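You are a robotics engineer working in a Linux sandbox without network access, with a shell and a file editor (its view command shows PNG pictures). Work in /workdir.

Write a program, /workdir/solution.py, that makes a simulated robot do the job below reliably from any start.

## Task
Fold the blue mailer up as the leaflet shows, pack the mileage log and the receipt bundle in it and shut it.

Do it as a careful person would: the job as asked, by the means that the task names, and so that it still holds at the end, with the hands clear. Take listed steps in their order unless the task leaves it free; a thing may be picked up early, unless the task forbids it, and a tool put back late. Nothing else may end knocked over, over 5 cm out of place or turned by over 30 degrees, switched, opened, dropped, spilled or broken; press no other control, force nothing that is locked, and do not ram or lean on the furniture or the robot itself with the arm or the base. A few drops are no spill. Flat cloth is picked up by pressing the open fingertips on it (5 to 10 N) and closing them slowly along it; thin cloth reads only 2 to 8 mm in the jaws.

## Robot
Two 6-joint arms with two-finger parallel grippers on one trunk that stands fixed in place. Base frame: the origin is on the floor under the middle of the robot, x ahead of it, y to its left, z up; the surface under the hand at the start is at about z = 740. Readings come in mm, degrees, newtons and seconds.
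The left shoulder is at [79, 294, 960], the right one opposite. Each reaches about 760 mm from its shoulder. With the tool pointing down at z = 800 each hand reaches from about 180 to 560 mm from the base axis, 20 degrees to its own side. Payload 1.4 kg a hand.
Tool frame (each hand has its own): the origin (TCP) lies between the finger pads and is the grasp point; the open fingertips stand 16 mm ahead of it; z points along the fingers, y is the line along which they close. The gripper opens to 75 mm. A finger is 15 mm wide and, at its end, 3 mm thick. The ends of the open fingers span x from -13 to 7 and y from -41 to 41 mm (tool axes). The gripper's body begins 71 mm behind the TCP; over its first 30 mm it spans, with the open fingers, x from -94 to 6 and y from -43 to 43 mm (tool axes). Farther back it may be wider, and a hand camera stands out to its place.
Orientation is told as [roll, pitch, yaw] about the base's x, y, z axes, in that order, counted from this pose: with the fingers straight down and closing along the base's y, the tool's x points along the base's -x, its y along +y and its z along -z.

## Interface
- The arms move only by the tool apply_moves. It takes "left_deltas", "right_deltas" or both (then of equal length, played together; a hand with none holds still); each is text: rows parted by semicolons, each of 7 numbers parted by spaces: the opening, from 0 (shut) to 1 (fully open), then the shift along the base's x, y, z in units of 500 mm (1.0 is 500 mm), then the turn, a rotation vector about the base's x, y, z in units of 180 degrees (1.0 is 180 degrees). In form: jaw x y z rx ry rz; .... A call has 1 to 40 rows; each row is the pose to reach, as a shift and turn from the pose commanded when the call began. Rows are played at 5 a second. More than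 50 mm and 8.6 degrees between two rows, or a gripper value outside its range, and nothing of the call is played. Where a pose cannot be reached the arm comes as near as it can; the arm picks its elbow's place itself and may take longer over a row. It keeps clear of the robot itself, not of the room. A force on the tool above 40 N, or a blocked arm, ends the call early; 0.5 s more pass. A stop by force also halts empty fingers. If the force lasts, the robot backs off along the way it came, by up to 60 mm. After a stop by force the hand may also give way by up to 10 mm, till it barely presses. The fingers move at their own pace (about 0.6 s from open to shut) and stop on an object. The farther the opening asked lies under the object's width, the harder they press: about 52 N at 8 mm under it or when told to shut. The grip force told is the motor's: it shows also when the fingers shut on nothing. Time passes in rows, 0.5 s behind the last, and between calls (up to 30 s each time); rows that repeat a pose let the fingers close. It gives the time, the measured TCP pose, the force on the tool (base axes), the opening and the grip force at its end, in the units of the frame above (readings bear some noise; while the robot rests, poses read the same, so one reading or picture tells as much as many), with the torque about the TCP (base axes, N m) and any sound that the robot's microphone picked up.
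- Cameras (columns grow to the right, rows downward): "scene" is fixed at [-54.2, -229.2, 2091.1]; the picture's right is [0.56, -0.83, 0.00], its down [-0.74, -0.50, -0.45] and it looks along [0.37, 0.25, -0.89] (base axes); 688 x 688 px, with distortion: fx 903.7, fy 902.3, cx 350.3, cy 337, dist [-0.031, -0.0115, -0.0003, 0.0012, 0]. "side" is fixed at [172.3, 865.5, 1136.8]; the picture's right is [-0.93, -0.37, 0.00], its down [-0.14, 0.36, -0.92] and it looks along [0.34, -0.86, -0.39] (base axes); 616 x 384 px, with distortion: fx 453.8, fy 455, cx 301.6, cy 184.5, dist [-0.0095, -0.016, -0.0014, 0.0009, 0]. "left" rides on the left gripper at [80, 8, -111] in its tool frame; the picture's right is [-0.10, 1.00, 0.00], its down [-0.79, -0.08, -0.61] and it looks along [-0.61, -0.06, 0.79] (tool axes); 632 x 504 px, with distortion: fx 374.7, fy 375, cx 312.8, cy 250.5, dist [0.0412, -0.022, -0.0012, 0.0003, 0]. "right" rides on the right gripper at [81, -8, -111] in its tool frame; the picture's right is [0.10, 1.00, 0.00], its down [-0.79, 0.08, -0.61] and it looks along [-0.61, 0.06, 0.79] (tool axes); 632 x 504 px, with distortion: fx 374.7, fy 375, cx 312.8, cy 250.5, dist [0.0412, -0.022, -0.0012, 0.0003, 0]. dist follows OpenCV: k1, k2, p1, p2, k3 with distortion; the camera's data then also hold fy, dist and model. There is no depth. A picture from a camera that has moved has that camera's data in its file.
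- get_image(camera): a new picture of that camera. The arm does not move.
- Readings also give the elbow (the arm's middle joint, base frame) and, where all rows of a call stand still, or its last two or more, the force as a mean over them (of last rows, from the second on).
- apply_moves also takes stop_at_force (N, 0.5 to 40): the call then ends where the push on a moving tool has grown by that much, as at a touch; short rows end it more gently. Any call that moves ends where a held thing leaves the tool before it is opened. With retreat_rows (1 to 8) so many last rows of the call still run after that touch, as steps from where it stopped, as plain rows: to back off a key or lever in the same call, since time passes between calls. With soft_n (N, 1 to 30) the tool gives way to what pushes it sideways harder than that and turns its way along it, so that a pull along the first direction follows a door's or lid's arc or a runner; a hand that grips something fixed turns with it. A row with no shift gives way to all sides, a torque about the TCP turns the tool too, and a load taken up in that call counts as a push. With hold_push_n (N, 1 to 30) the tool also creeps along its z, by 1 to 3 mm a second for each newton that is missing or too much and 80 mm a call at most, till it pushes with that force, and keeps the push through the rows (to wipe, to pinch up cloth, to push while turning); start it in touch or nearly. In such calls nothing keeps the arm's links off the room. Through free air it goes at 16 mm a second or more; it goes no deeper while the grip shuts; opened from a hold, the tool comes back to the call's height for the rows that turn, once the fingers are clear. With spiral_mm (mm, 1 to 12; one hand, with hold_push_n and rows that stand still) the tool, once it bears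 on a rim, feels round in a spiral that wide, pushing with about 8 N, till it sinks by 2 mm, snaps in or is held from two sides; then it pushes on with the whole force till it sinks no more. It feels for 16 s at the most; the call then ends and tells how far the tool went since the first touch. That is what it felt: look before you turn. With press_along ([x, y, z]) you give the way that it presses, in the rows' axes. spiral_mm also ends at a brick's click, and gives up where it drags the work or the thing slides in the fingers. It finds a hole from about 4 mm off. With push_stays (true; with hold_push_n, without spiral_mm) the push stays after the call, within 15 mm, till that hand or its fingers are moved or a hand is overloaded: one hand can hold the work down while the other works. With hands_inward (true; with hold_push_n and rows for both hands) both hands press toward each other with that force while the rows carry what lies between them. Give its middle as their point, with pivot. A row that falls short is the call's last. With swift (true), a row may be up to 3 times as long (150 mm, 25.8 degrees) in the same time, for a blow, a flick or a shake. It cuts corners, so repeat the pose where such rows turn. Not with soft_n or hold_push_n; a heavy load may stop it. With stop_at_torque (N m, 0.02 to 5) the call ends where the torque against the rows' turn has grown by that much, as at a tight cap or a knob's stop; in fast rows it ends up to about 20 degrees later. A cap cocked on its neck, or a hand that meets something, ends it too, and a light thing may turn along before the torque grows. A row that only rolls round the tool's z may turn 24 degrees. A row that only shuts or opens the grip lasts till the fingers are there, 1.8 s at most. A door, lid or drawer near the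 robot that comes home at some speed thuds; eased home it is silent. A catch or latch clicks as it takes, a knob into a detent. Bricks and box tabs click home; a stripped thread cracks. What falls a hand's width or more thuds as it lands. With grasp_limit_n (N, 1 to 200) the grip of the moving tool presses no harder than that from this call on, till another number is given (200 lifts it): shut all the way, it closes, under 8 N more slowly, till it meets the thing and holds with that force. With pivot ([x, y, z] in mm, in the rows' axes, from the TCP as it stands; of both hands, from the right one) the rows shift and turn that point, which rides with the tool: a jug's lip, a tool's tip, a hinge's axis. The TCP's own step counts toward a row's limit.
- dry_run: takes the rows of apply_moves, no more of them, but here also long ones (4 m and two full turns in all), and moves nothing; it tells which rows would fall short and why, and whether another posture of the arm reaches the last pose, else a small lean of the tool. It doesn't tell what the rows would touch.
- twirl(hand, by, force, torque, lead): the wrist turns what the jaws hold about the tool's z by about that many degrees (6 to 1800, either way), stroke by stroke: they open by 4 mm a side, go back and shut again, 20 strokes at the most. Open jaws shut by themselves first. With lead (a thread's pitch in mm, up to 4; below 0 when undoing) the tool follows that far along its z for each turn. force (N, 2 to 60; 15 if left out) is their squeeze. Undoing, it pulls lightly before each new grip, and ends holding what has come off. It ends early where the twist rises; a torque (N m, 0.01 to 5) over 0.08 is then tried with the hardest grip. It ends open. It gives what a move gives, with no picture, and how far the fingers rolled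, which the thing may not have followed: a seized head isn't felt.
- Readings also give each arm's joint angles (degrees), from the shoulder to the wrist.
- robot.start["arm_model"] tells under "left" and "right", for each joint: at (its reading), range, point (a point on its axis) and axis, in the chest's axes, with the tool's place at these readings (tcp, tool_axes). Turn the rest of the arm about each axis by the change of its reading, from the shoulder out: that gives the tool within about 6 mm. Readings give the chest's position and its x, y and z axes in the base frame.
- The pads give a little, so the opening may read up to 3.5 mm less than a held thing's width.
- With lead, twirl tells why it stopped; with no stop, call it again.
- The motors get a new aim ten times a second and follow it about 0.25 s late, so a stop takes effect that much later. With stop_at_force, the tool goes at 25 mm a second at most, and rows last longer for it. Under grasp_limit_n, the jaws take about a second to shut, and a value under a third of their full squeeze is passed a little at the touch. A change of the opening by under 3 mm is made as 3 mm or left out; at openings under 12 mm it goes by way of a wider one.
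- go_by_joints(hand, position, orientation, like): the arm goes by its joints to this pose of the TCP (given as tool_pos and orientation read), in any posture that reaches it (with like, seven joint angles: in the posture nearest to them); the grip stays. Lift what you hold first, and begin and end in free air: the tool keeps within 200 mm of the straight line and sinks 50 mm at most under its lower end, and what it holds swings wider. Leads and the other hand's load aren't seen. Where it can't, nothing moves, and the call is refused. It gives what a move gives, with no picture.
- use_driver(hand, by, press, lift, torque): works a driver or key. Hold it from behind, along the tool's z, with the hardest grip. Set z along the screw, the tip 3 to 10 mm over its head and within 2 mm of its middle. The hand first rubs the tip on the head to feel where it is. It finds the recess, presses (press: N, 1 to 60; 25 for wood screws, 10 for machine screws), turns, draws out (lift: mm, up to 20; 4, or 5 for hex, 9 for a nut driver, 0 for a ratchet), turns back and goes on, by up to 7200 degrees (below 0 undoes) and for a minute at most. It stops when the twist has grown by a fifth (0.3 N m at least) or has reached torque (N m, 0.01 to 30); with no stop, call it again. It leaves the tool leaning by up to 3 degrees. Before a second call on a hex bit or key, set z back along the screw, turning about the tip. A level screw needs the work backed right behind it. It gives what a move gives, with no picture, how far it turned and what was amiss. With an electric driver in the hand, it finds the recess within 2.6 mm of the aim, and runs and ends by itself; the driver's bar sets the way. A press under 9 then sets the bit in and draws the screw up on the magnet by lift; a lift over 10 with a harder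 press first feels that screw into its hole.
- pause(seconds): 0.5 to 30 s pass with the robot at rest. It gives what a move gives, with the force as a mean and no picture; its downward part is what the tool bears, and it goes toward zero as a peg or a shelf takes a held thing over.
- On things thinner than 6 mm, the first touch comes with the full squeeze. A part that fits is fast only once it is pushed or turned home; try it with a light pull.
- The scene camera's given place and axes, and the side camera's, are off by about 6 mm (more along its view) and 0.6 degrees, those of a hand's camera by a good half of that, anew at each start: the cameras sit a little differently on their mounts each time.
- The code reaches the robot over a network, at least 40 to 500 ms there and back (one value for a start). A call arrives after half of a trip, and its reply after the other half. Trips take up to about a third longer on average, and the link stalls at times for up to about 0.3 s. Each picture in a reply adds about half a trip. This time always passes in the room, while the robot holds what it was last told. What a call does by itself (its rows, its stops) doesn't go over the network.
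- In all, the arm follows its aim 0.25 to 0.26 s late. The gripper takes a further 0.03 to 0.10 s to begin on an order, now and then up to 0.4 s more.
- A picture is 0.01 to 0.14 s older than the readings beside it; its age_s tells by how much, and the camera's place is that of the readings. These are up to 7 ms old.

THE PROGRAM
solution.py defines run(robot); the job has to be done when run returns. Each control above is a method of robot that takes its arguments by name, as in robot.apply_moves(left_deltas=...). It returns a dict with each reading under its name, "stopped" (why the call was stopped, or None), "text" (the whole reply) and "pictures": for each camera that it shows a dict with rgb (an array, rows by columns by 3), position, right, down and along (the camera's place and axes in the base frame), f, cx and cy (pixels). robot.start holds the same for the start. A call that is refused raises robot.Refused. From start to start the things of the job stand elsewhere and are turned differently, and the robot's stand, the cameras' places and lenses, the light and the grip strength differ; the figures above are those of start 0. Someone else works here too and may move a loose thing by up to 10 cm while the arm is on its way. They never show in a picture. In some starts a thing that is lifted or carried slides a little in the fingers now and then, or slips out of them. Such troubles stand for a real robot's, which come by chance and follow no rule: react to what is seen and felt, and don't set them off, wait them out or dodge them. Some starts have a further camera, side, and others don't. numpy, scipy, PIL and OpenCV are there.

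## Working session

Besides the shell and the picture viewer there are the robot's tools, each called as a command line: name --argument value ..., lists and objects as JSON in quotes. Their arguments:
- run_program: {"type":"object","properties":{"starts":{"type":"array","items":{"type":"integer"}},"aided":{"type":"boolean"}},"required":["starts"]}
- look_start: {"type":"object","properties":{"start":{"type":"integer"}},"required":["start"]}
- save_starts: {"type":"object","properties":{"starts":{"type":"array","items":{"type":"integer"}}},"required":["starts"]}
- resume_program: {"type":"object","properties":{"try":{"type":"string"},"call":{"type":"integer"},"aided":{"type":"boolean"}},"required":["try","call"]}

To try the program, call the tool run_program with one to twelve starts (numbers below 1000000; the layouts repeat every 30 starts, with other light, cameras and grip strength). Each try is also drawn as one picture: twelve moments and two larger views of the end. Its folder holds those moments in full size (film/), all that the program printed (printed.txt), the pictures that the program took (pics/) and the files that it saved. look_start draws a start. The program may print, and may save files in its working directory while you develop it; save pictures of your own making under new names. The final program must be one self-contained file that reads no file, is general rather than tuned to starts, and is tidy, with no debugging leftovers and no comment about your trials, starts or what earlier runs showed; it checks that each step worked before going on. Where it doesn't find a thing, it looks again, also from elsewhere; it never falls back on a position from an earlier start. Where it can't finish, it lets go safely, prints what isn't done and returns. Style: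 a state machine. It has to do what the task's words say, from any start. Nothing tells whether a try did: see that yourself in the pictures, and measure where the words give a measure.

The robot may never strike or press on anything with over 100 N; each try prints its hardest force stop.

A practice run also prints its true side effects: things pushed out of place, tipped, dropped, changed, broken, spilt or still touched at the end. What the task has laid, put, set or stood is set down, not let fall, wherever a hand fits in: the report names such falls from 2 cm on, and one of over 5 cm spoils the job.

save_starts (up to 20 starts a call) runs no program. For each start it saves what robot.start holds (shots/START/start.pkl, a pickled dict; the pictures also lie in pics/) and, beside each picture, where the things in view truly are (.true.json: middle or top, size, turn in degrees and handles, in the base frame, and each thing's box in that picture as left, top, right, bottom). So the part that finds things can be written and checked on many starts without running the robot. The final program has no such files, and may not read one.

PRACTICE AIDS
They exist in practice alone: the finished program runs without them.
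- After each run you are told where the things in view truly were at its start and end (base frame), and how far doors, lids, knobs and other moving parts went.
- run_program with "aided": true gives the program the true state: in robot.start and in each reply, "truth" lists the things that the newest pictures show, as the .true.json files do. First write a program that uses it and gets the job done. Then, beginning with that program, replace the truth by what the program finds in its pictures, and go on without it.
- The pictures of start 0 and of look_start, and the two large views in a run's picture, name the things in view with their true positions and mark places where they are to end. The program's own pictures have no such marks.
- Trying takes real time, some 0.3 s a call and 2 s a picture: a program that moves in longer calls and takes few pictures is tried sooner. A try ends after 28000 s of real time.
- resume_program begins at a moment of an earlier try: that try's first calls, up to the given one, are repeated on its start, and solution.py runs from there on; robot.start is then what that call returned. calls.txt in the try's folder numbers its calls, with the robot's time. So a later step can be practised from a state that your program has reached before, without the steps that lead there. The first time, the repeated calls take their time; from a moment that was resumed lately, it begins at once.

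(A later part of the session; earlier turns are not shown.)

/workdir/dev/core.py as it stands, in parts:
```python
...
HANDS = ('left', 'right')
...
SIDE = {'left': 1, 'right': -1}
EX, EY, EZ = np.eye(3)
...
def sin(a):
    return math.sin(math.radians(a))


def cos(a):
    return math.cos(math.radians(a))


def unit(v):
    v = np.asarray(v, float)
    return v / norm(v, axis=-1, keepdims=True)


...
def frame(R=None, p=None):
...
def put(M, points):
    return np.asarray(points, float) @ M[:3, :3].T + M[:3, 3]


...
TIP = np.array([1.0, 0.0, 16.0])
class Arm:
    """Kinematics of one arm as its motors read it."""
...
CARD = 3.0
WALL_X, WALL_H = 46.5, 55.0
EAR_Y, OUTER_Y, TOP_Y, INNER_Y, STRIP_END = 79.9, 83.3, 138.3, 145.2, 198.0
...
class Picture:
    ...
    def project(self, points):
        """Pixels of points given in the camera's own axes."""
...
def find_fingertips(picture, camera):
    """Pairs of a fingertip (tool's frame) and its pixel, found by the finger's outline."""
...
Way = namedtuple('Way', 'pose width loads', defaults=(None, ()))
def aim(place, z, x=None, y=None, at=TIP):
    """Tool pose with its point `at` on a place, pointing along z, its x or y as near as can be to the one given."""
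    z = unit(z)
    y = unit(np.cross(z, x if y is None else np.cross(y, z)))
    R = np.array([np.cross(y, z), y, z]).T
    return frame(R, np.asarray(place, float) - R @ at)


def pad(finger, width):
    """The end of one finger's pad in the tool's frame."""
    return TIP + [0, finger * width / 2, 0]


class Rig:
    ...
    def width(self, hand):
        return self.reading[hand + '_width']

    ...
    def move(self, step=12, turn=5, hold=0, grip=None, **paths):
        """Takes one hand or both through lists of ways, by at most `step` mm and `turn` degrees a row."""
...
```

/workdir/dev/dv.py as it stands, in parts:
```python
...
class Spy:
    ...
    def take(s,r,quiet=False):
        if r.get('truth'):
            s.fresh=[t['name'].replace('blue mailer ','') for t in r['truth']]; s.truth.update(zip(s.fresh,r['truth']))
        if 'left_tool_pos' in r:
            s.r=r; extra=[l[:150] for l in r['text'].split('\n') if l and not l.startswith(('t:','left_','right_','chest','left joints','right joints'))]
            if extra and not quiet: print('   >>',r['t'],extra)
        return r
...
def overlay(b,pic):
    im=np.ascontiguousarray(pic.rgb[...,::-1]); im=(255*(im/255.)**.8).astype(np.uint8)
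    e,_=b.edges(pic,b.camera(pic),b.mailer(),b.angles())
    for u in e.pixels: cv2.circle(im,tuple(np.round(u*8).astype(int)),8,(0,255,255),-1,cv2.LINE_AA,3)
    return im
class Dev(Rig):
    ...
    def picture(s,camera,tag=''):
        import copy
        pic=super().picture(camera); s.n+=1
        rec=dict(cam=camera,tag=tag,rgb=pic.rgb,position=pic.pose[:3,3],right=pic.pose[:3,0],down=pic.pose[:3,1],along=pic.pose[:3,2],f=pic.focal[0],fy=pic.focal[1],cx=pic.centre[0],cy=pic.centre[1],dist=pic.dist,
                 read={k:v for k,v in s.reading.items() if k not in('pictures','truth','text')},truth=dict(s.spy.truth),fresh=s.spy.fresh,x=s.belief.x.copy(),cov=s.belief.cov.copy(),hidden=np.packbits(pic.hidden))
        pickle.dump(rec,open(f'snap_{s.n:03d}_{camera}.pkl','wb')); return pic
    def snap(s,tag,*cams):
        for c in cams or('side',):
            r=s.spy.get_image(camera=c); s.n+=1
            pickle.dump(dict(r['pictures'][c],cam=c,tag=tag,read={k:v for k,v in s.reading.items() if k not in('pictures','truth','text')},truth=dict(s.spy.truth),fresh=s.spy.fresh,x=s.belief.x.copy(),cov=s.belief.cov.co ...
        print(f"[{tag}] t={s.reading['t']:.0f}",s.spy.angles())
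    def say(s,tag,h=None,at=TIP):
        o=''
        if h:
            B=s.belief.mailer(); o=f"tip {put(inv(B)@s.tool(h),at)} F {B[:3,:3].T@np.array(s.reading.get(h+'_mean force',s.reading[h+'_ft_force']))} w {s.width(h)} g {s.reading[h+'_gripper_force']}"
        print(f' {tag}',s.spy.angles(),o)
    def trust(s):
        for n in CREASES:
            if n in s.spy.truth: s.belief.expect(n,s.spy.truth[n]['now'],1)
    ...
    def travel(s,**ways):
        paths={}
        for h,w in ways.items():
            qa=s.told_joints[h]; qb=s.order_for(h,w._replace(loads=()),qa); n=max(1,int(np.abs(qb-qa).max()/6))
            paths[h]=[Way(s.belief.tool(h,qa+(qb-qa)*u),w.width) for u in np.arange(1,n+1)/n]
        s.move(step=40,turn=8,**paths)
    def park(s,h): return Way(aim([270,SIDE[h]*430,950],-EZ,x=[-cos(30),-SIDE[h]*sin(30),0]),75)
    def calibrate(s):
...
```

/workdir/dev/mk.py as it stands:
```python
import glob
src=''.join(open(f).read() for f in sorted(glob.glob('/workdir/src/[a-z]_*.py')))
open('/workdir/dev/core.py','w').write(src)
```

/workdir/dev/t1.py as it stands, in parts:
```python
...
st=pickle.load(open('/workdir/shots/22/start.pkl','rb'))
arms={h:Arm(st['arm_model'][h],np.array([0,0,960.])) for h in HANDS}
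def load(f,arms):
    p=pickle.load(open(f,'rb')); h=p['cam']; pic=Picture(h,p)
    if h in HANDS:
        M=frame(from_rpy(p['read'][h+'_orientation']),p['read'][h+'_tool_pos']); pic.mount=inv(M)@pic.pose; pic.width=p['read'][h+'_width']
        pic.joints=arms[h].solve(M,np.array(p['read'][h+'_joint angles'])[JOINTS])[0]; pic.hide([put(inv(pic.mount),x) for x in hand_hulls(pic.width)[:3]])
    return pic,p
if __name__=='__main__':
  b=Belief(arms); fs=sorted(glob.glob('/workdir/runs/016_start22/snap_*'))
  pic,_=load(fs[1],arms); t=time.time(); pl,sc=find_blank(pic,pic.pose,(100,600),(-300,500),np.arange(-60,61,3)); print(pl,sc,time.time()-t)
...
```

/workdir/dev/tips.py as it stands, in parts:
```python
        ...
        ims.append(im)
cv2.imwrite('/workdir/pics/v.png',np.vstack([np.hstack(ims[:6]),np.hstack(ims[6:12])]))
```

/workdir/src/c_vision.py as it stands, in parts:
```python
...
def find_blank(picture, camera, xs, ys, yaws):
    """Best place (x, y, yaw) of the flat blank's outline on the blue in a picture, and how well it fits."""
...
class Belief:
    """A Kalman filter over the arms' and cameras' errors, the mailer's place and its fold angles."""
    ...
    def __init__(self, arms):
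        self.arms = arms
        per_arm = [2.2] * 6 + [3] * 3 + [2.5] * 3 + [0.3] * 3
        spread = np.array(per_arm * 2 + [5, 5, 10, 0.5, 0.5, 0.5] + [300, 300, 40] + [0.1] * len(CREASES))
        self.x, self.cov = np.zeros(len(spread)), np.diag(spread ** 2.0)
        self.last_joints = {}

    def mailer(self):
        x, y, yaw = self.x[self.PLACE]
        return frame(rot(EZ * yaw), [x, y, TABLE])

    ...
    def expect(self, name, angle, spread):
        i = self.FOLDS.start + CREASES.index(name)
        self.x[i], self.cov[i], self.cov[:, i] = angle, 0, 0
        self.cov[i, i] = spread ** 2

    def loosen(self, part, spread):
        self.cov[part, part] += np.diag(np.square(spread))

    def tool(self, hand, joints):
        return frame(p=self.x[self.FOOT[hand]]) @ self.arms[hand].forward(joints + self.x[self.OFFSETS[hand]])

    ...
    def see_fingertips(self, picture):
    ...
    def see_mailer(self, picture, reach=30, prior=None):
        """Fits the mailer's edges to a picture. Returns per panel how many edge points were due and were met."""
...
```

run_program --starts '[27]' --aided true

```text
start 27: the program ran to its end; ended at 83 s after 52 calls; force stops 0; side effects: none; picture: runs/017_start27/film.png
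truly, at the start (base frame, mm): blue mailer middle [377.0, 93.0, 741.0], turned -98.0 degrees; mileage log middle [536.0, -284.0, 752.0], turned -127.0 degrees; blue mailer inside top [381.0, 93.0, 743.0], turned -98.0 degrees; receipt bundle middle [461.0, -219.0, 752.0], turned -136.0 degrees; blue mailer front wall middle [304.0, 103.0, 741.0], turned to 0.0 degrees (shut 90.0, open 0.0); blue mailer right front ear middle [292.0, 4.0, 741.0], turned to -0.0 degrees (shut 90.0, open 0.0); blue mailer right outer wall middle [362.0, -17.0, 741.0], turned to -0.0 degrees (shut 90.0, open 0.0); blue mailer left front ear middle [319.0, 202.0, 741.0], turned to -0.0 degrees (shut 90.0, open 0.0); blue mailer back wall middle [451.0, 83.0, 741.0], turned to -0.0 degrees (shut 90.0, open 0.0); blue mailer left outer wall middle [392.0, 203.0, 741.0], turned to -0.0 degrees (shut 90.0, open 0.0); blue mailer right wall top middle [358.0, -47.0, 741.0], turned to -0.0 degrees (shut 90.0, open 0.0); blue mailer right back ear middle [436.0, -15.0, 741.0], turned to 0.0 degrees (shut 90.0, open 0.0); blue mailer left wall top middle [396.0, 234.0, 741.0], turned to -0.0 degrees (shut 90.0, open 0.0); blue mailer right inner wall middle [354.0, -77.0, 741.0], turned to -0.0 degrees (shut 90.0, open 0.0); blue mailer left back ear middle [462.0, 183.0, 741.0], turned to 0.0 degrees (shut 90.0, open 0.0); blue mailer left inner wall middle [400.0, 264.0, 741.0], turned to -0.0 degrees (shut 90.0, open 0.0)
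truly, at the end (base frame, mm): blue mailer middle [371.0, 93.0, 742.0], turned -97.0 degrees; mileage log middle [536.0, -284.0, 752.0], turned -127.0 degrees; blue mailer inside top [375.0, 93.0, 743.0], turned -97.0 degrees; receipt bundle middle [461.0, -219.0, 752.0], turned -136.0 degrees; blue mailer front wall middle [298.0, 103.0, 743.0], turned to 3.8 degrees (shut 90.0, open 0.0); blue mailer left front ear middle [312.0, 202.0, 743.0], turned to 0.0 degrees (shut 90.0, open 0.0); blue mailer left outer wall middle [386.0, 203.0, 742.0], turned to 0.0 degrees (shut 90.0, open 0.0); blue mailer left wall top middle [390.0, 234.0, 742.0], turned to -0.0 degrees (shut 90.0, open 0.0); blue mailer right front ear middle [286.0, 4.0, 743.0], turned to 0.0 degrees (shut 90.0, open 0.0); blue mailer back wall middle [445.0, 84.0, 742.0], turned to -0.0 degrees (shut 90.0, open 0.0); blue mailer left inner wall middle [394.0, 264.0, 742.0], turned to -0.0 degrees (shut 90.0, open 0.0); blue mailer left back ear middle [456.0, 183.0, 742.0], turned to 0.0 degrees (shut 90.0, open 0.0); blue mailer right outer wall middle [357.0, -17.0, 742.0], turned to 0.0 degrees (shut 90.0, open 0.0); blue mailer right wall top middle [353.0, -47.0, 742.0], turned to -0.0 degrees (shut 90.0, open 0.0); blue mailer right back ear middle [430.0, -15.0, 742.0], turned to 0.0 degrees (shut 90.0, open 0.0); blue mailer lid middle [516.0, 74.0, 742.0], turned to -0.0 degrees (shut 90.0, open 0.0)
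truly, parts that move: blue mailer front wall turns from 90 (shut) to 0 (open) degrees: 0 at the start, 0 to 19.6 on the way, 3.8 at the end; blue mailer right front ear turns from 90 (shut) to 0 (open) degrees: -0 at the start, -0 to -0 on the way, 0 at the end; blue mailer right outer wall turns from 90 (shut) to 0 (open) degrees: -0 at the start, -0 to -0 on the way, 0 at the end; blue mailer left front ear turns from 90 (shut) to 0 (open) degrees: -0 at the start, -0 to -0 on the way, 0 at the end; blue mailer back wall turns from 90 (shut) to 0 (open) degrees: -0 at the start, -0 to -0 on the way, -0 at the end; blue mailer left outer wall turns from 90 (shut) to 0 (open) degrees: -0 at the start, -0 to -0 on the way, 0 at the end; blue mailer right wall top turns from 90 (shut) to 0 (open) degrees: -0 at the start, -0 to -0 on the way, -0 at the end; blue mailer right back ear turns from 90 (shut) to 0 (open) degrees: 0 at the start, 0 to 0 on the way, 0 at the end
left 145 145 [362.1  91.4  -7.4] [ 0.3 -0.9  1.9  1.4 -0.1  0.2] [-0.9 -0.9 -8.8] lag [ 0.5 -1.7  1.2]
right 143 143 [366.6  95.2  -7.1] [ 2.2 -0.3  1.5 -2.3  1.  -0.2] [-0.  -2.3  2. ] lag [-0.2  1.4  4. ]
760 left hand would fall short: row 13, 14, 15, 16, 17, 18, 19, 20, 21, 22, 23, 24, 25, 26, 27, 28, 29, 30, 31, 32, 33, 34, 35, 36, 37, 38, 39, 40 (row 13: the arm would meet the robot's body; short by 6.0 mm and 0.0 degrees; no clear posture reaches the last pose
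800 left hand would fall short: row 18, 19, 20, 21, 22, 23, 24, 25, 26, 27, 28, 29, 30, 31, 32, 33, 34, 35, 36, 37, 38, 39, 40 (row 18: the arm would meet the robot's body; short by 3.0 mm and 0.0 degrees; no clear posture reaches the last pose from here)
840 left hand would fall short: row 21, 22, 23, 24, 25, 26, 27, 28, 29, 30, 31, 32, 33, 34, 35, 36, 37, 38, 39, 40 (row 21: the arm would meet the robot's body; short by 4.0 mm and 0.0 degrees; no clear posture reaches the last pose from here)
880 every row is in reach
920 every row is in reach
54 54
 pressed box [377.0, 93.0] -8 tilt 0  tip [-115.7   38.7   -1.1] F [ 0.2 -1.8 24.3] w 74.8 g 0.2
[pressed] t=60 box [377.0, 93.0] -8 tilt 0 
 squeezed box [377.0, 93.0] -8 tilt 0  tip [-108.7   38.9   -1.2] F [-0.8 -0.9 24.2] w 66.7 g 11.4
 5 box [377.0, 93.0] -8 tilt 0 fw=4 tip [-106.    38.     3.8] F [-1.2 -0.9 21.4] w 66.7 g 10.5
 10 box [377.0, 93.0] -8 tilt 0 fw=10 tip [-104.1   38.     8.7] F [-1.9 -0.7 21.2] w 66.4 g 9.2
 15 box [377.0, 93.0] -8 tilt 0 fw=14 tip [-102.2   38.1   13. ] F [-2.6 -1.1 21.1] w 66.2 g 7.7
 20 box [377.0, 93.0] -8 tilt 0 fw=20 tip [-100.2   38.5   18.2] F [-2.4 -0.7 19.9] w 65.6 g 4.7
 25 box [373.0, 93.0] -8 tilt 0 fw=4 tip [-82.8  35.5  13.8] F [ 0.7  0.1 18.1] w 18.9 g 0.1
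 30 box [370.0, 93.0] -7 tilt 0 fw=4 tip [-75.9  35.7  12.5] F [ 0.2  0.3 16.3] w 0.0 g 5.7
 35 box [370.0, 93.0] -7 tilt 0 fw=4 tip [-73.9  36.4  14.3] F [-0.3  0.2 15.5] w 0.0 g 6.0
[up] t=75 box [370.0, 93.0] -7 tilt 0 fw=4
 open box [370.0, 93.0] -7 tilt 0 fw=4 tip [-82.6  35.2   7.6] F [ 0.2 -1.6 21.4] w 74.8 g 0.0
[end] t=82 box [371.0, 93.0] -7 tilt 0 fw=4
```

```bash
cd /workdir/dev; cat > t2.py <<'E'
from t1 import *
import sys
run=sorted(glob.glob('/workdir/runs/'+sys.argv[1]+'*'))[-1]; ims=[]
for f in sorted(glob.glob(run+'/snap_*'))[1:7]:
    pic,p=load(f,arms); r=find_fingertips(pic,pic.mount); im=np.ascontiguousarray(pic.rgb[...,::-1])
    print(f[-13:-4],pic.mount[:3,3],[(px-pic.project(put(inv(pic.mount),t))) for t,px in r])
    for t,px in r: cv2.circle(im,tuple(px.round().astype(int)),2,(0,0,255),-1)
    ims.append(im[100:340,130:500])
cv2.imwrite('/workdir/pics/v.png',np.vstack([np.hstack(ims[:3]),np.hstack(ims[3:6])]))
E
python3 t2.py 017
```

```text
_002_left [  78.88    7.08 -109.86] [array([-2. ,  8.5]), array([9.5, 7. ])]
_003_left [  79.29    7.16 -109.93] [array([-2.,  8.]), array([8.5, 6.5])]
_004_left [  78.61    7.54 -109.53] [array([-1. ,  8.5]), array([11. ,  7.5])]
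005_right [  80.79   -8.05 -110.08] [array([1. , 7.5]), array([-14. ,   6.5])]
006_right [  80.15   -8.05 -109.93] [array([1., 9.]), array([-13.5,   7.5])]
007_right [  80.86   -8.02 -110.2 ] [array([1.5, 8. ]), array([-13.5,   6.5])]
```

View /workdir/pics/v.png

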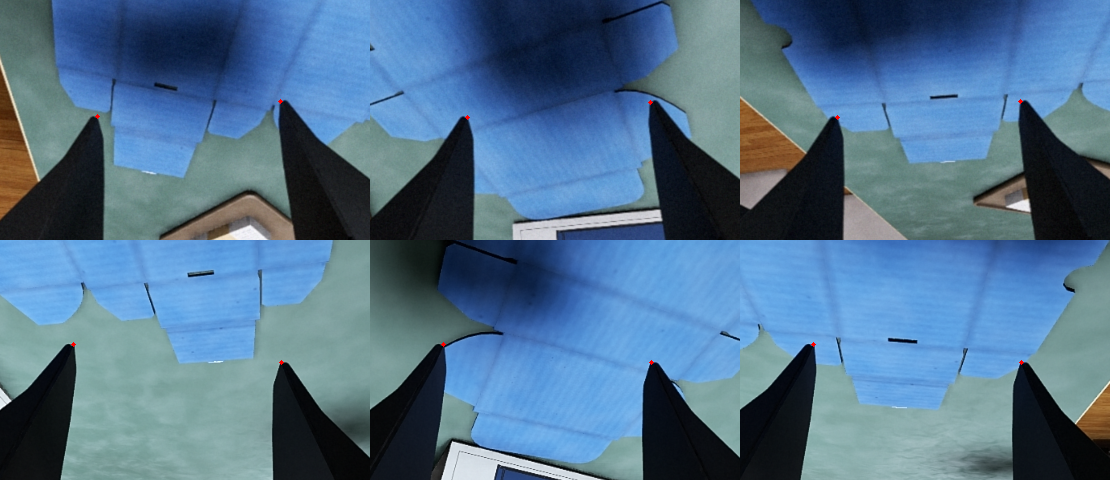

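```bash
cd /workdir/dev; sed -i 's/per_arm = \[2.2\] \* 6 + \[3\] \* 3 + \[2.5\] \* 3 + \[0.3\] \* 3/per_arm = [2.2] * 6 + [3] * 3 + [3, 3, 8] + [0.3] * 3/; s/\[5, 5, 10, 0.5, 0.5, 0.5\]/[6, 6, 18, 0.5, 0.5, 0.5]/' ../src/c_vision.py; python3 mk.py; cat > t3.py <<'E'
from t1 import *
from dv import overlay
import sys
run=sorted(glob.glob('/workdir/runs/'+sys.argv[1]+'*'))[-1]; fs=sorted(glob.glob(run+'/snap_*')); ims=[]
st=pickle.load(open('/workdir/shots/%s/start.pkl'%run.split('start')[-1],'rb')); arms={h:Arm(st['arm_model'][h],np.array([0,0,960.])) for h in HANDS}
b=Belief(arms); pic,_=load(fs[0],arms); b.x[b.PLACE],sc=find_blank(pic,pic.pose,(100,600),(-300,500),np.arange(-60,61,3)); b.see_mailer(pic,8); print(b.x[b.PLACE])
for i,f in enumerate(fs[1:]):
    pic,p=load(f,arms); h=pic.name
    if h not in HANDS: continue
    if i<6: b.see_fingertips(pic)
    if i>6: b.loosen(b.OFFSETS[h],[.7]*6)
    if i>8: b.loosen(b.PLACE,[5,3,1]); b.expect('front wall',4,3)
    t0=put(inv(b.mailer())@b.tool(h,pic.joints),TIP); q0=b.x[b.OFFSETS[h]].copy()
    d,m=b.see_mailer(pic,45); t1=put(inv(b.mailer())@b.tool(h,pic.joints),TIP)
    print(f[-13:-4],p['tag'],d.sum(),m.sum(),'tip',t1,'jump',t1-t0,b.x[b.PLACE],b.x[b.OFFSETS[h]]-q0,b.x[b.MOUNT[h]][:3])
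    if i>5: ims.append(overlay(b,pic)[::-1,::-1])
cv2.imwrite('/workdir/pics/v.png',np.vstack([np.hstack(ims[:2]),np.hstack(ims[2:4])]))
E
python3 t3.py 017
```

```text
[376.5  93.4  -7.7]
_002_left  172 172 tip [ 10.7  29.2 171.6] jump [ 0.2  7.4 -0.9] [367.3  94.2  -7.6] [-0.4  0.5 -0.   2.7 -0.1 -0.8] [-1.3 -1.7 -8.7]
_003_left  141 141 tip [ 28.7  65.2 113. ] jump [-0.6 -2.5  0.5] [362.7  94.   -7.5] [ 0.6 -1.5  2.3 -1.3 -0.1  0.4] [-0.6 -1.  -8.6]
_004_left  142 142 tip [-8.  33.2 88.3] jump [ 2.3  1.7 -0.1] [361.9  91.2  -7.5] [ 0.3  0.3 -0.5  0.   0.1  0.6] [-1.1 -0.9 -9.4]
005_right  165 165 tip [ -5.8 -24.7 173.1] jump [-15.2  -2.7   1.2] [365.8  94.4  -7.2] [ 1.6 -1.2  1.6 -0.6  0.9 -0.8] [ 2.5 -3.9 11. ]
006_right  138 138 tip [ 26.1 -75.8 119. ] jump [-3.9  0.9 -1.5] [368.9  92.8  -6.9] [-0.2 -0.9  1.6 -1.4 -0.1 -0.2] [ 2.3 -3.5 10.1]
007_right  140 140 tip [ -8.6 -37.8  90. ] jump [ 4.  -0.7 -1.1] [369.3  92.5  -6.9] [-0.5 -0.  -0.2  0.1  0.1 -0.5] [ 2.1 -3.3  9.8]
_008_left  53 49 tip [-70.   37.8  16.8] jump [ 0.  -0.3 -0.8] [369.7  92.1  -6.9] [ 0.   0.2 -0.4  0.4 -0.  -0.2] [-1.  -0.7 -9.3]
_009_left pressed 46 46 tip [-71.7  38.1   1.4] jump [ 6.4 -0.4  2.1] [369.6  92.2  -6.9] [-0.5 -0.2 -0.5 -0.2  0.2 -0.3] [-1.  -0.8 -9.3]
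_011_left up 49 48 tip [-36.3  37.5   2.3] jump [ 1.8  1.2 -0.1] [366.5  92.7  -6.8] [-0.2  0.1  0.   0.3 -0.2 -0.1] [-0.9 -0.8 -9.4]
_013_left end 64 64 tip [-66.5  42.5  39.5] jump [-1.4  0.9 -2.9] [364.3  93.4  -6.7] [ 0.1  0.4  0.2  0.2 -0.3 -0.1] [-0.9 -0.8 -9.3]
```

View /workdir/pics/v.png

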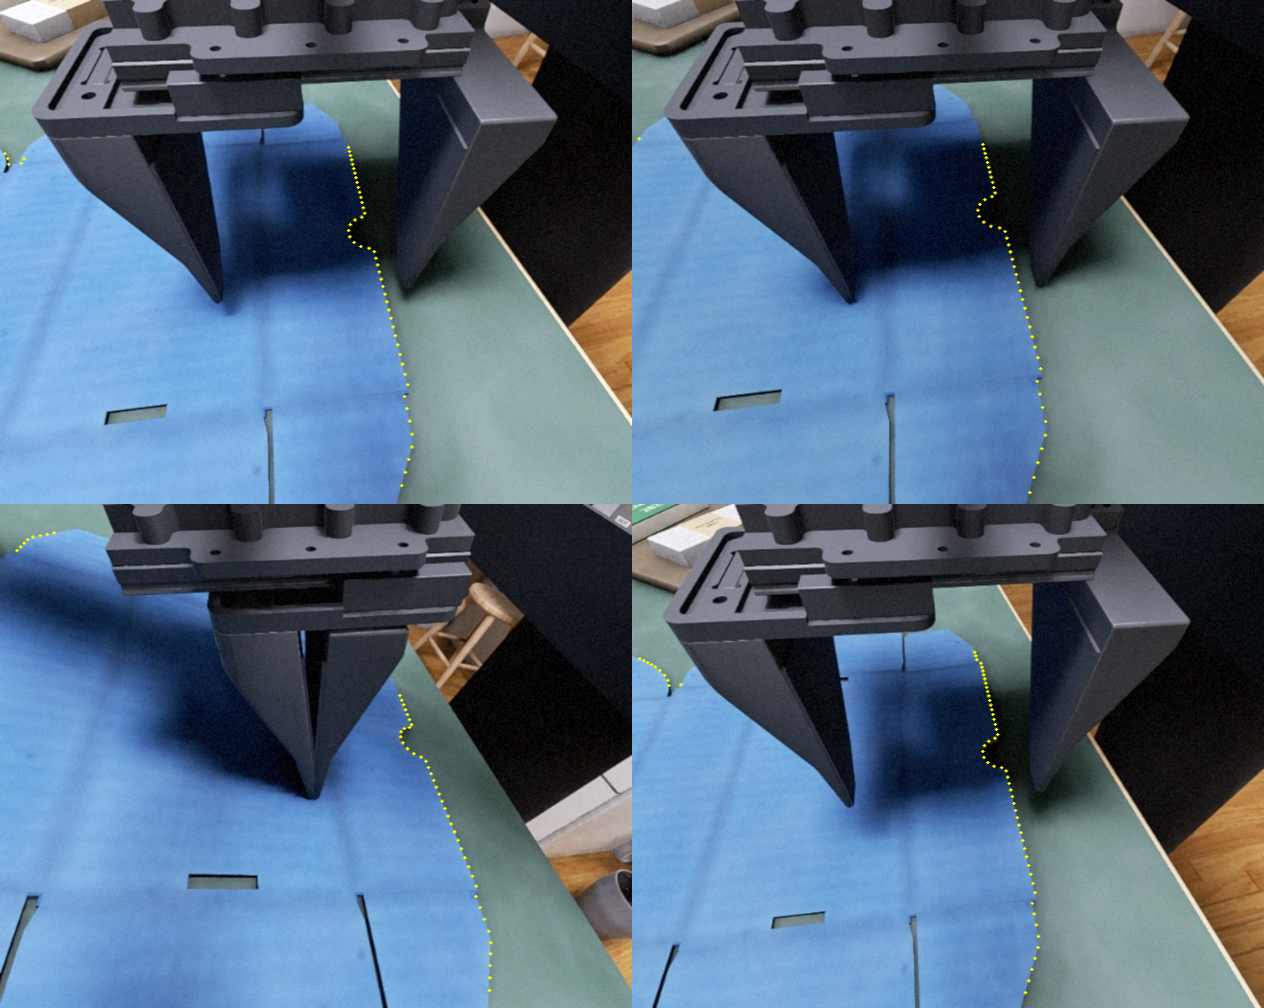

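```bash
cd /workdir/dev; cat >> dv.py <<'E'

def lifted(w,dz): return Way(frame(p=[0,0,dz])@w.pose,w.width)
def pry(g,h,hinge,out,length,cam,top=40,press=24,Ft=2.5,back=11,verbose=False):
    """one-handed: inner finger pins the card just inside the crease, outer pad takes the edge."""
    b=g.belief; hinge=np.array([*hinge,0.]); out=np.array([*out,0.]); cam=np.array([*cam,0.])
    def way(a,inside,gap=0,press=0,under=0):
        B=b.mailer(); edge=hinge+(length+gap)*(out*cos(a)+EZ*sin(a))+.3*EZ; inner=hinge-inside*out+CARD*EZ; d=unit(edge-inner); w=norm(edge-inner)
        z=-unit(EZ-d*d[2]); f=-np.sign(np.cross(z,cam)@d)
        up=(EZ*cos(a)-out*sin(a))*(min(Ft,Ft*a/14) if a>0 else -2 if press else 0)
        return Way(B@aim(inner,z,x=cam,at=pad(f,w)),min(75,w-under),[(B[:3,:3]@[0,0,-press],pad(f,w)),(B[:3,:3]@up,pad(-f,w))])
    gap=min(9,75-length-back); w0=way(0,back,gap)
    g.travel(**{h:lifted(w0,80)}); g.move(**{h:[lifted(w0,15)]},hold=1)
    d,m=b.see_mailer(g.picture(h))
    g.move(**{h:[way(0,back,gap),way(0,back,gap,press)]},step=8,hold=1)
    g.move(**{h:[way(0,back,0,press)._replace(width=0)]},grip=8,hold=6); w=g.width(h); g.say('squeezed',h)
    inside=w+1-length; end=3
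    A=np.arange(2.5,top+1,2.5); W=[way(a,inside+(end-inside)*a/top,0,press,2.5) for a in A]
    if verbose:
        for i in range(0,len(A),4): g.move(**{h:W[i:i+4]},turn=4,grip=200); g.say(A[i+3],h)
    else: g.move(**{h:W},turn=4,grip=200); g.say('top',h)
    g.snap('up',h)
    g.move(**{h:[way(top*.8,end,8,press),way(top*.5,end,16,8),lifted(way(top*.5,end,16),60)]},turn=4,step=15); g.snap('end',h); g.trust(); b.loosen(b.PLACE,[2,2,.7])
def hold(g,h,p,F=20,lean=30):
    s=SIDE[h]; B=g.belief.mailer(); w=Way(B@aim([*p,3],[0,-s*sin(lean),-cos(lean)],x=-EX),0)
    g.travel(**{h:lifted(w,90)}); g.move(**{h:[lifted(w,10)]},step=20); g.move(**{h:[w,w._replace(loads=[(-F*EZ,TIP)])]},step=8,hold=1)
def unhold(g,h):
    w=g.goal[h]; g.move(**{h:[lifted(w,0),lifted(w,90)]},step=15); g.travel(**{h:g.park(h)})
E
cat > exp.py <<'E'
from dv import *
def run(robot):
    g=Dev(robot); g.calibrate(); b=g.belief
    pry(g,'left',(-WALL_X,40),(-1,0),55,(0,1),verbose=True)
    pry(g,'left',(-24,TOP_Y),(0,1),59.7,(-1,0),top=50,Ft=1.5,back=8,verbose=True)
    pry(g,'left',(WALL_X,91),(1,0),52.5,(0,1),verbose=True,top=30)
    g.travel(left=g.park('left'))
    hold(g,'right',(-5,-140),20)
    h='left'
    def at(a,r=42):
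        B=b.mailer(); lean=max(10,30-a/4.5); d=np.array([-cos(a),0,sin(a)]); n=np.array([sin(a),0,cos(a)])
        return Way(B@aim(np.array([-WALL_X,35,1.5])+r*d-3*n,[sin(lean),0,-cos(lean)],x=EY),0)
    w=at(3,68); g.travel(left=lifted(w,80)); g.move(left=[w,at(3,50)]); g.snap('under',h); p=3
    for a in list(range(15,181,15))+[190,200]:
        g.move(left=[at(x) for x in np.arange(p+5,a+1,5)],step=5,hold=3); g.snap('',h) if a in(90,180) else g.spy.get_image(camera='side'); g.say(a,h); p=a
    for a in range(180,59,-20):
        g.move(left=[at(x) for x in np.arange(p-5,a-1,-5)],step=5,hold=3); g.spy.get_image(camera='side'); g.say(a,h); p=a
    g.snap('end',h,'side')
E
sed -i "s/print(f' {tag}',s.spy.angles(),o)/print(f' {tag}',s.spy.angles(),o)/" dv.py
```

```text
(no output)
```

run_program --starts '[27]' --aided true

```text
start 27: the program crashed; ended at 133 s after 67 calls; force stops 0; side effects: records box right inner is still touched; picture: runs/018_start27/film.png
truly, at the start (base frame, mm): blue mailer middle [377.0, 93.0, 741.0], turned -98.0 degrees; mileage log middle [536.0, -284.0, 752.0], turned -127.0 degrees; blue mailer inside top [381.0, 93.0, 743.0], turned -98.0 degrees; receipt bundle middle [461.0, -219.0, 752.0], turned -136.0 degrees; blue mailer front wall middle [304.0, 103.0, 741.0], turned to 0.0 degrees (shut 90.0, open 0.0); blue mailer right front ear middle [292.0, 4.0, 741.0], turned to -0.0 degrees (shut 90.0, open 0.0); blue mailer right outer wall middle [362.0, -17.0, 741.0], turned to -0.0 degrees (shut 90.0, open 0.0); blue mailer left front ear middle [319.0, 202.0, 741.0], turned to -0.0 degrees (shut 90.0, open 0.0); blue mailer back wall middle [451.0, 83.0, 741.0], turned to -0.0 degrees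 (shut 90.0, open 0.0); blue mailer left outer wall middle [392.0, 203.0, 741.0], turned to -0.0 degrees (shut 90.0, open 0.0); blue mailer right wall top middle [358.0, -47.0, 741.0], turned to -0.0 degrees (shut 90.0, open 0.0); blue mailer right back ear middle [436.0, -15.0, 741.0], turned to 0.0 degrees (shut 90.0, open 0.0); blue mailer left wall top middle [396.0, 234.0, 741.0], turned to -0.0 degrees (shut 90.0, open 0.0); blue mailer right inner wall middle [354.0, -77.0, 741.0], turned to -0.0 degrees (shut 90.0, open 0.0); blue mailer left back ear middle [462.0, 183.0, 741.0], turned to 0.0 degrees (shut 90.0, open 0.0); blue mailer left inner wall middle [400.0, 264.0, 741.0], turned to -0.0 degrees (shut 90.0, open 0.0)
truly, at the end (base frame, mm): blue mailer middle [376.0, 95.0, 742.0], turned -98.0 degrees; mileage log middle [536.0, -284.0, 752.0], turned -127.0 degrees; blue mailer inside top [380.0, 95.0, 743.0], turned -98.0 degrees; receipt bundle middle [461.0, -219.0, 752.0], turned -136.0 degrees; blue mailer right wall top middle [357.0, -45.0, 741.0], turned to -0.3 degrees (shut 90.0, open 0.0); blue mailer right inner wall middle [353.0, -75.0, 741.0], turned to 0.3 degrees (shut 90.0, open 0.0); blue mailer right outer wall middle [361.0, -15.0, 742.0], turned to -0.0 degrees (shut 90.0, open 0.0); blue mailer front wall middle [303.0, 105.0, 742.0], turned to 0.0 degrees (shut 90.0, open 0.0); blue mailer left front ear middle [318.0, 204.0, 742.0], turned to 0.0 degrees (shut 90.0, open 0.0); blue mailer right front ear middle [291.0, 6.0, 742.0], turned to 0.0 degrees (shut 90.0, open 0.0); blue mailer right back ear middle [435.0, -13.0, 742.0], turned to 0.0 degrees (shut 90.0, open 0.0); blue mailer left outer wall middle [391.0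, 205.0, 742.0], turned to 0.0 degrees (shut 90.0, open 0.0); blue mailer right lid wing middle [509.0, -15.0, 742.0], turned to 0.0 degrees (shut 90.0, open 0.0); blue mailer left wall top middle [396.0, 236.0, 742.0], turned to 1.1 degrees (shut 90.0, open 0.0); blue mailer back wall middle [450.0, 85.0, 742.0], turned to -0.0 degrees (shut 90.0, open 0.0); blue mailer left inner wall middle [399.0, 264.0, 751.0], turned to 19.2 degrees (shut 90.0, open 0.0)
truly, parts that move: blue mailer front wall turns from 90 (shut) to 0 (open) degrees: 0 at the start, 0 to 9.5 on the way, 0 at the end; blue mailer right front ear turns from 90 (shut) to 0 (open) degrees: -0 at the start, -0 to -0 on the way, 0 at the end; blue mailer right outer wall turns from 90 (shut) to 0 (open) degrees: -0 at the start, -0 to 0.2 on the way, -0 at the end; blue mailer left front ear turns from 90 (shut) to 0 (open) degrees: -0 at the start, -0 to -0 on the way, 0 at the end; blue mailer back wall turns from 90 (shut) to 0 (open) degrees: -0 at the start, -0 to -0 on the way, -0 at the end; blue mailer left outer wall turns from 90 (shut) to 0 (open) degrees: -0 at the start, -0.1 to -0 on the way, 0 at the end; blue mailer right wall top turns from 90 (shut) to 0 (open) degrees: -0 at the start, -0.3 to -0 on the way, -0.3 at the end; blue mailer right back ear turns from 90 (shut) to 0 (open) degrees: 0 at the start, 0 to 0 on the way, 0 at the end
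1 19.9] w 56.4 g 0.2
 40.0 box [377.0, 93.0] -8 tilt 0  tip [-59.6  39.7  16.4] F [-3.5  0.3 21. ] w 52.4 g 0.1
[up] t=66 box [377.0, 93.0] -8 tilt 0 
[end] t=69 box [377.0, 93.0] -8 tilt 0 
 squeezed box [377.0, 95.0] -8 tilt 0  tip [-24.1 167.8  -0.2] F [ 1.  -1.4 22. ] w 67.5 g 5.5
 10.0 box [377.0, 96.0] -8 tilt 0 lwt=5 liw=5 tip [-23.9 165.2   4.9] F [ 2.2  0.9 20.7] w 65.3 g 4.7
 20.0 box [377.0, 96.0] -8 tilt 0 lwt=10 liw=11 tip [-23.3 162.7  10.5] F [ 1.4  0.6 22.8] w 64.5 g 11.7
 30.0 box [377.0, 96.0] -8 tilt 0 lwt=14 liw=18 tip [-23.3 159.9  15.4] F [-1.6  1.1 22.6] w 62.4 g 5.9
 40.0 box [377.0, 95.0] -8 tilt 0 lwt=14 liw=29 tip [-22.7 156.8  19.7] F [-0.3  0.4 24.2] w 59.7 g 1.4
 50.0 box [377.0, 95.0] -8 tilt 0 lwt=8 liw=48 tip [-22.2 152.8  23.5] F [-1.   1.4 23. ] w 56.4 g 1.5
[up] t=88 box [377.0, 95.0] -8 tilt 0 lwt=8 liw=48
[end] t=91 box [377.0, 95.0] -8 tilt 0 lwt=1 liw=19
 squeezed box [376.0, 95.0] -8 tilt 0 lwt=1 liw=19 tip [76.  89.3  0.2] F [-2.3  0.3 24.4] w 64.3 g 5.6
 10.0 box [376.0, 95.0] -8 tilt 0 lwt=1 liw=19 tip [70.8 89.1  4.2] F [ 4.  -1.7 18.6] w 59.7 g 0.1
 20.0 box [377.0, 95.0] -8 tilt 0 lwt=1 liw=19 tip [64.9 89.5  7.1] F [ 2.8 -1.2 18.8] w 56.2 g 0.1
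 30.0 box [377.0, 95.0] -8 tilt 0 lwt=1 liw=19 tip [60.  88.8  9.5] F [ 2.  -1.9 21.7] w 52.1 g 0.1
[up] t=106 box [377.0, 95.0] -8 tilt 0 lwt=1 liw=19
[end] t=110 box [376.0, 96.0] -8 tilt 0 lwt=1 liw=19
   >> 133.0 ["left hand out of reach, approached as far as the arm can: row 7 (row 7: the arm would meet the robot's body; short by 9.0 mm and 0.0 degrees)"]
Traceback (most recent call last):
  File "solution.py", line 5, in run
    exp.run(robot)
    ~~~~~~~^^^^^^^
  File "/workdir/dev/exp.py", line 13, in run
    w=at(3,68); g.travel(left=lifted(w,80)); g.move(left=[w,at(3,50)]); g.snap('under',h); p=3
                                             ~~~~~~^^^^^^^^^^^^^^^^^^^
  File "/workdir/dev/core.py", line 587, in move
    self.play({hand: rows[hand][first:first + 40] for hand in paths}, grip)
    ~~~~~~~~~^^^^^^^^^^^^^^^^^^^^^^^^^^^^^^^^^^^^^^^^^^^^^^^^^^^^^^^^^^^^^^
  File "/workdir/dev/core.py", line 604, in play
    raise Trouble(f'a move was cut short: {self.reading["stopped"] or "out of reach"}')
core.Trouble: a move was cut short: out of reach
```

```bash
cd /workdir/dev; python3 - <<'E'
s=open('dv.py').read()
a=s.index("    g.move(**{h:[way(0,back,0,press)._replace(width=0)]},grip=8"); b=s.index("    g.snap('up',h)")
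s=s[:a]+'''    def sq(lim): g.move(**{h:[way(0,back,0,press)._replace(width=0)]},grip=lim,hold=5); g.say('squeezed %d'%lim,h); return g.width(h)
    end=3
    if mode=='probe':
        w=sq(12)
        for i in range(2): g.take(g.spy.pause(seconds=1.5)); g.say('wait',h)
        sq(16)
        for u in(4,7,10):
            g.move(**{h:[way(0,back-u+2,0,press)._replace(width=w-u)]},grip=200,hold=1); g.say(u,h); g.take(g.spy.pause(seconds=1.5)); g.say('wait',h)
        g.move(**{h:[way(0,back,gap,5),lifted(w0,30)]}); return
    if mode=='limit':
        w=sq(13); end=w+1-length
        g.move(**{h:[way(a,end,0,press)._replace(width=0) for a in np.arange(5,top+1,5)]},turn=8); g.say('top',h)
    if mode=='steps':
        w=sq(10); inside=w+1-length; A=np.arange(0,top+1,5)
        g.move(**{h:[way(a,inside-2-3.2*int(a/12),0,press,3) for a in A]},turn=8,grip=200); g.say('top',h)
'''+s[b:]
s=s.replace("back=11,verbose=False","back=11,mode='limit'").replace("    def trust(s):","    def take(s,r): s.reading=r\n    def trust(s):").replace("turn=4,step=15); g.snap('end',h)","turn=4,step=15,grip=200); g.snap('end',h)")
open('dv.py','w').write(s)
s=open('exp.py').read()
a=s.index("    pry("); b=s.index("    g.travel(left=g.park")
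s=s[:a]+'''    pry(g,'left',(-WALL_X,40),(-1,0),55,(0,1),mode='probe',back=14)
    pry(g,'left',(-WALL_X,40),(-1,0),55,(0,1),mode='limit',back=8,press=30,top=35)
    pry(g,'left',(WALL_X,91),(1,0),52.5,(0,1),mode='steps',back=16,top=30)
    pry(g,'left',(-WALL_X,40),(-1,0),55,(0,1),mode='steps',back=14,top=45)
'''+s[b:]
s=s.replace("lean=max(10,30-a/4.5)","lean=max(8,15-a/10)").replace("w=at(3,68)","w=at(3,62)")
open('exp.py','w').write(s)
E
cat > ../solution.py <<'E'
import sys; sys.path.insert(0,'/workdir/dev')
import exp
def run(robot):
    import io, contextlib, traceback
    with open('log.txt','w') as f, contextlib.redirect_stdout(f):
        try: exp.run(robot)
        except Exception: print(traceback.format_exc()[-700:])
E
```

```text
(no output)
```

run_program --starts '[27]' --aided true

```text
start 27: the program ran to its end; ended at 193 s after 118 calls; force stops 0; side effects: records box right roll is still touched; records box right inner is still touched; picture: runs/019_start27/film.png
truly, at the start (base frame, mm): blue mailer middle [377.0, 93.0, 741.0], turned -98.0 degrees; mileage log middle [536.0, -284.0, 752.0], turned -127.0 degrees; blue mailer inside top [381.0, 93.0, 743.0], turned -98.0 degrees; receipt bundle middle [461.0, -219.0, 752.0], turned -136.0 degrees; blue mailer front wall middle [304.0, 103.0, 741.0], turned to 0.0 degrees (shut 90.0, open 0.0); blue mailer right front ear middle [292.0, 4.0, 741.0], turned to -0.0 degrees (shut 90.0, open 0.0); blue mailer right outer wall middle [362.0, -17.0, 741.0], turned to -0.0 degrees (shut 90.0, open 0.0); blue mailer left front ear middle [319.0, 202.0, 741.0], turned to -0.0 degrees (shut 90.0, open 0.0); blue mailer back wall middle [451.0, 83.0, 741.0],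 turned to -0.0 degrees (shut 90.0, open 0.0); blue mailer left outer wall middle [392.0, 203.0, 741.0], turned to -0.0 degrees (shut 90.0, open 0.0); blue mailer right wall top middle [358.0, -47.0, 741.0], turned to -0.0 degrees (shut 90.0, open 0.0); blue mailer right back ear middle [436.0, -15.0, 741.0], turned to 0.0 degrees (shut 90.0, open 0.0); blue mailer left wall top middle [396.0, 234.0, 741.0], turned to -0.0 degrees (shut 90.0, open 0.0); blue mailer right inner wall middle [354.0, -77.0, 741.0], turned to -0.0 degrees (shut 90.0, open 0.0); blue mailer left back ear middle [462.0, 183.0, 741.0], turned to 0.0 degrees (shut 90.0, open 0.0); blue mailer left inner wall middle [400.0, 264.0, 741.0], turned to -0.0 degrees (shut 90.0, open 0.0)
truly, at the end (base frame, mm): blue mailer middle [426.0, 76.0, 749.0], turned -116.0 degrees; mileage log middle [536.0, -284.0, 752.0], turned -127.0 degrees; blue mailer inside top [429.0, 74.0, 750.0], turned -116.0 degrees; receipt bundle middle [461.0, -219.0, 752.0], turned -136.0 degrees; blue mailer right wall top middle [364.0, -52.0, 741.0], turned to 1.5 degrees (shut 90.0, open 0.0); blue mailer right inner wall middle [351.0, -78.0, 742.0], turned to 0.7 degrees (shut 90.0, open 0.0); blue mailer right outer wall middle [377.0, -24.0, 742.0], turned to 2.1 degrees (shut 90.0, open 0.0); blue mailer front wall middle [362.0, 106.0, 761.0], turned to 26.8 degrees (shut 90.0, open 0.0); blue mailer right front ear middle [319.0, 16.0, 754.0], turned to 0.3 degrees (shut 90.0, open 0.0); blue mailer right back ear middle [447.0, -45.0, 743.0], turned to 0.9 degrees (shut 90.0, open 0.0); blue mailer left front ear middle [406.0, 195.0, 767.0], turned to 0.4 degrees (shut 90.0, open 0.0); blue mailer right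 lid wing middle [517.0, -71.0, 750.0], turned to 1.4 degrees (shut 90.0, open 0.0); blue mailer back wall middle [493.0, 43.0, 750.0], turned to 2.6 degrees (shut 90.0, open 0.0); blue mailer left outer wall middle [474.0, 176.0, 756.0], turned to 0.1 degrees (shut 90.0, open 0.0); blue mailer left wall top middle [488.0, 203.0, 758.0], turned to 0.2 degrees (shut 90.0, open 0.0); blue mailer lid middle [557.0, 12.0, 755.0], turned to 2.7 degrees (shut 90.0, open 0.0)
truly, parts that move: blue mailer front wall turns from 90 (shut) to 0 (open) degrees: 0 at the start, 0 to 54.5 on the way, 26.8 at the end; blue mailer right front ear turns from 90 (shut) to 0 (open) degrees: -0 at the start, -0 to 0.3 on the way, 0.3 at the end; blue mailer right outer wall turns from 90 (shut) to 0 (open) degrees: -0 at the start, -0.5 to 2.1 on the way, 2.1 at the end; blue mailer left front ear turns from 90 (shut) to 0 (open) degrees: -0 at the start, -0 to 0.4 on the way, 0.4 at the end; blue mailer back wall turns from 90 (shut) to 0 (open) degrees: -0 at the start, -1 to 4.7 on the way, 2.6 at the end; blue mailer left outer wall turns from 90 (shut) to 0 (open) degrees: -0 at the start, -0 to 0.9 on the way, 0.1 at the end; blue mailer right wall top turns from 90 (shut) to 0 (open) degrees: -0 at the start, -0.2 to 3.1 on the way, 1.5 at the end; blue mailer right back ear turns from 90 (shut) to 0 (open) degrees: 0 at the start, 0 to 0.9 on the way, 0.9 at the end
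```

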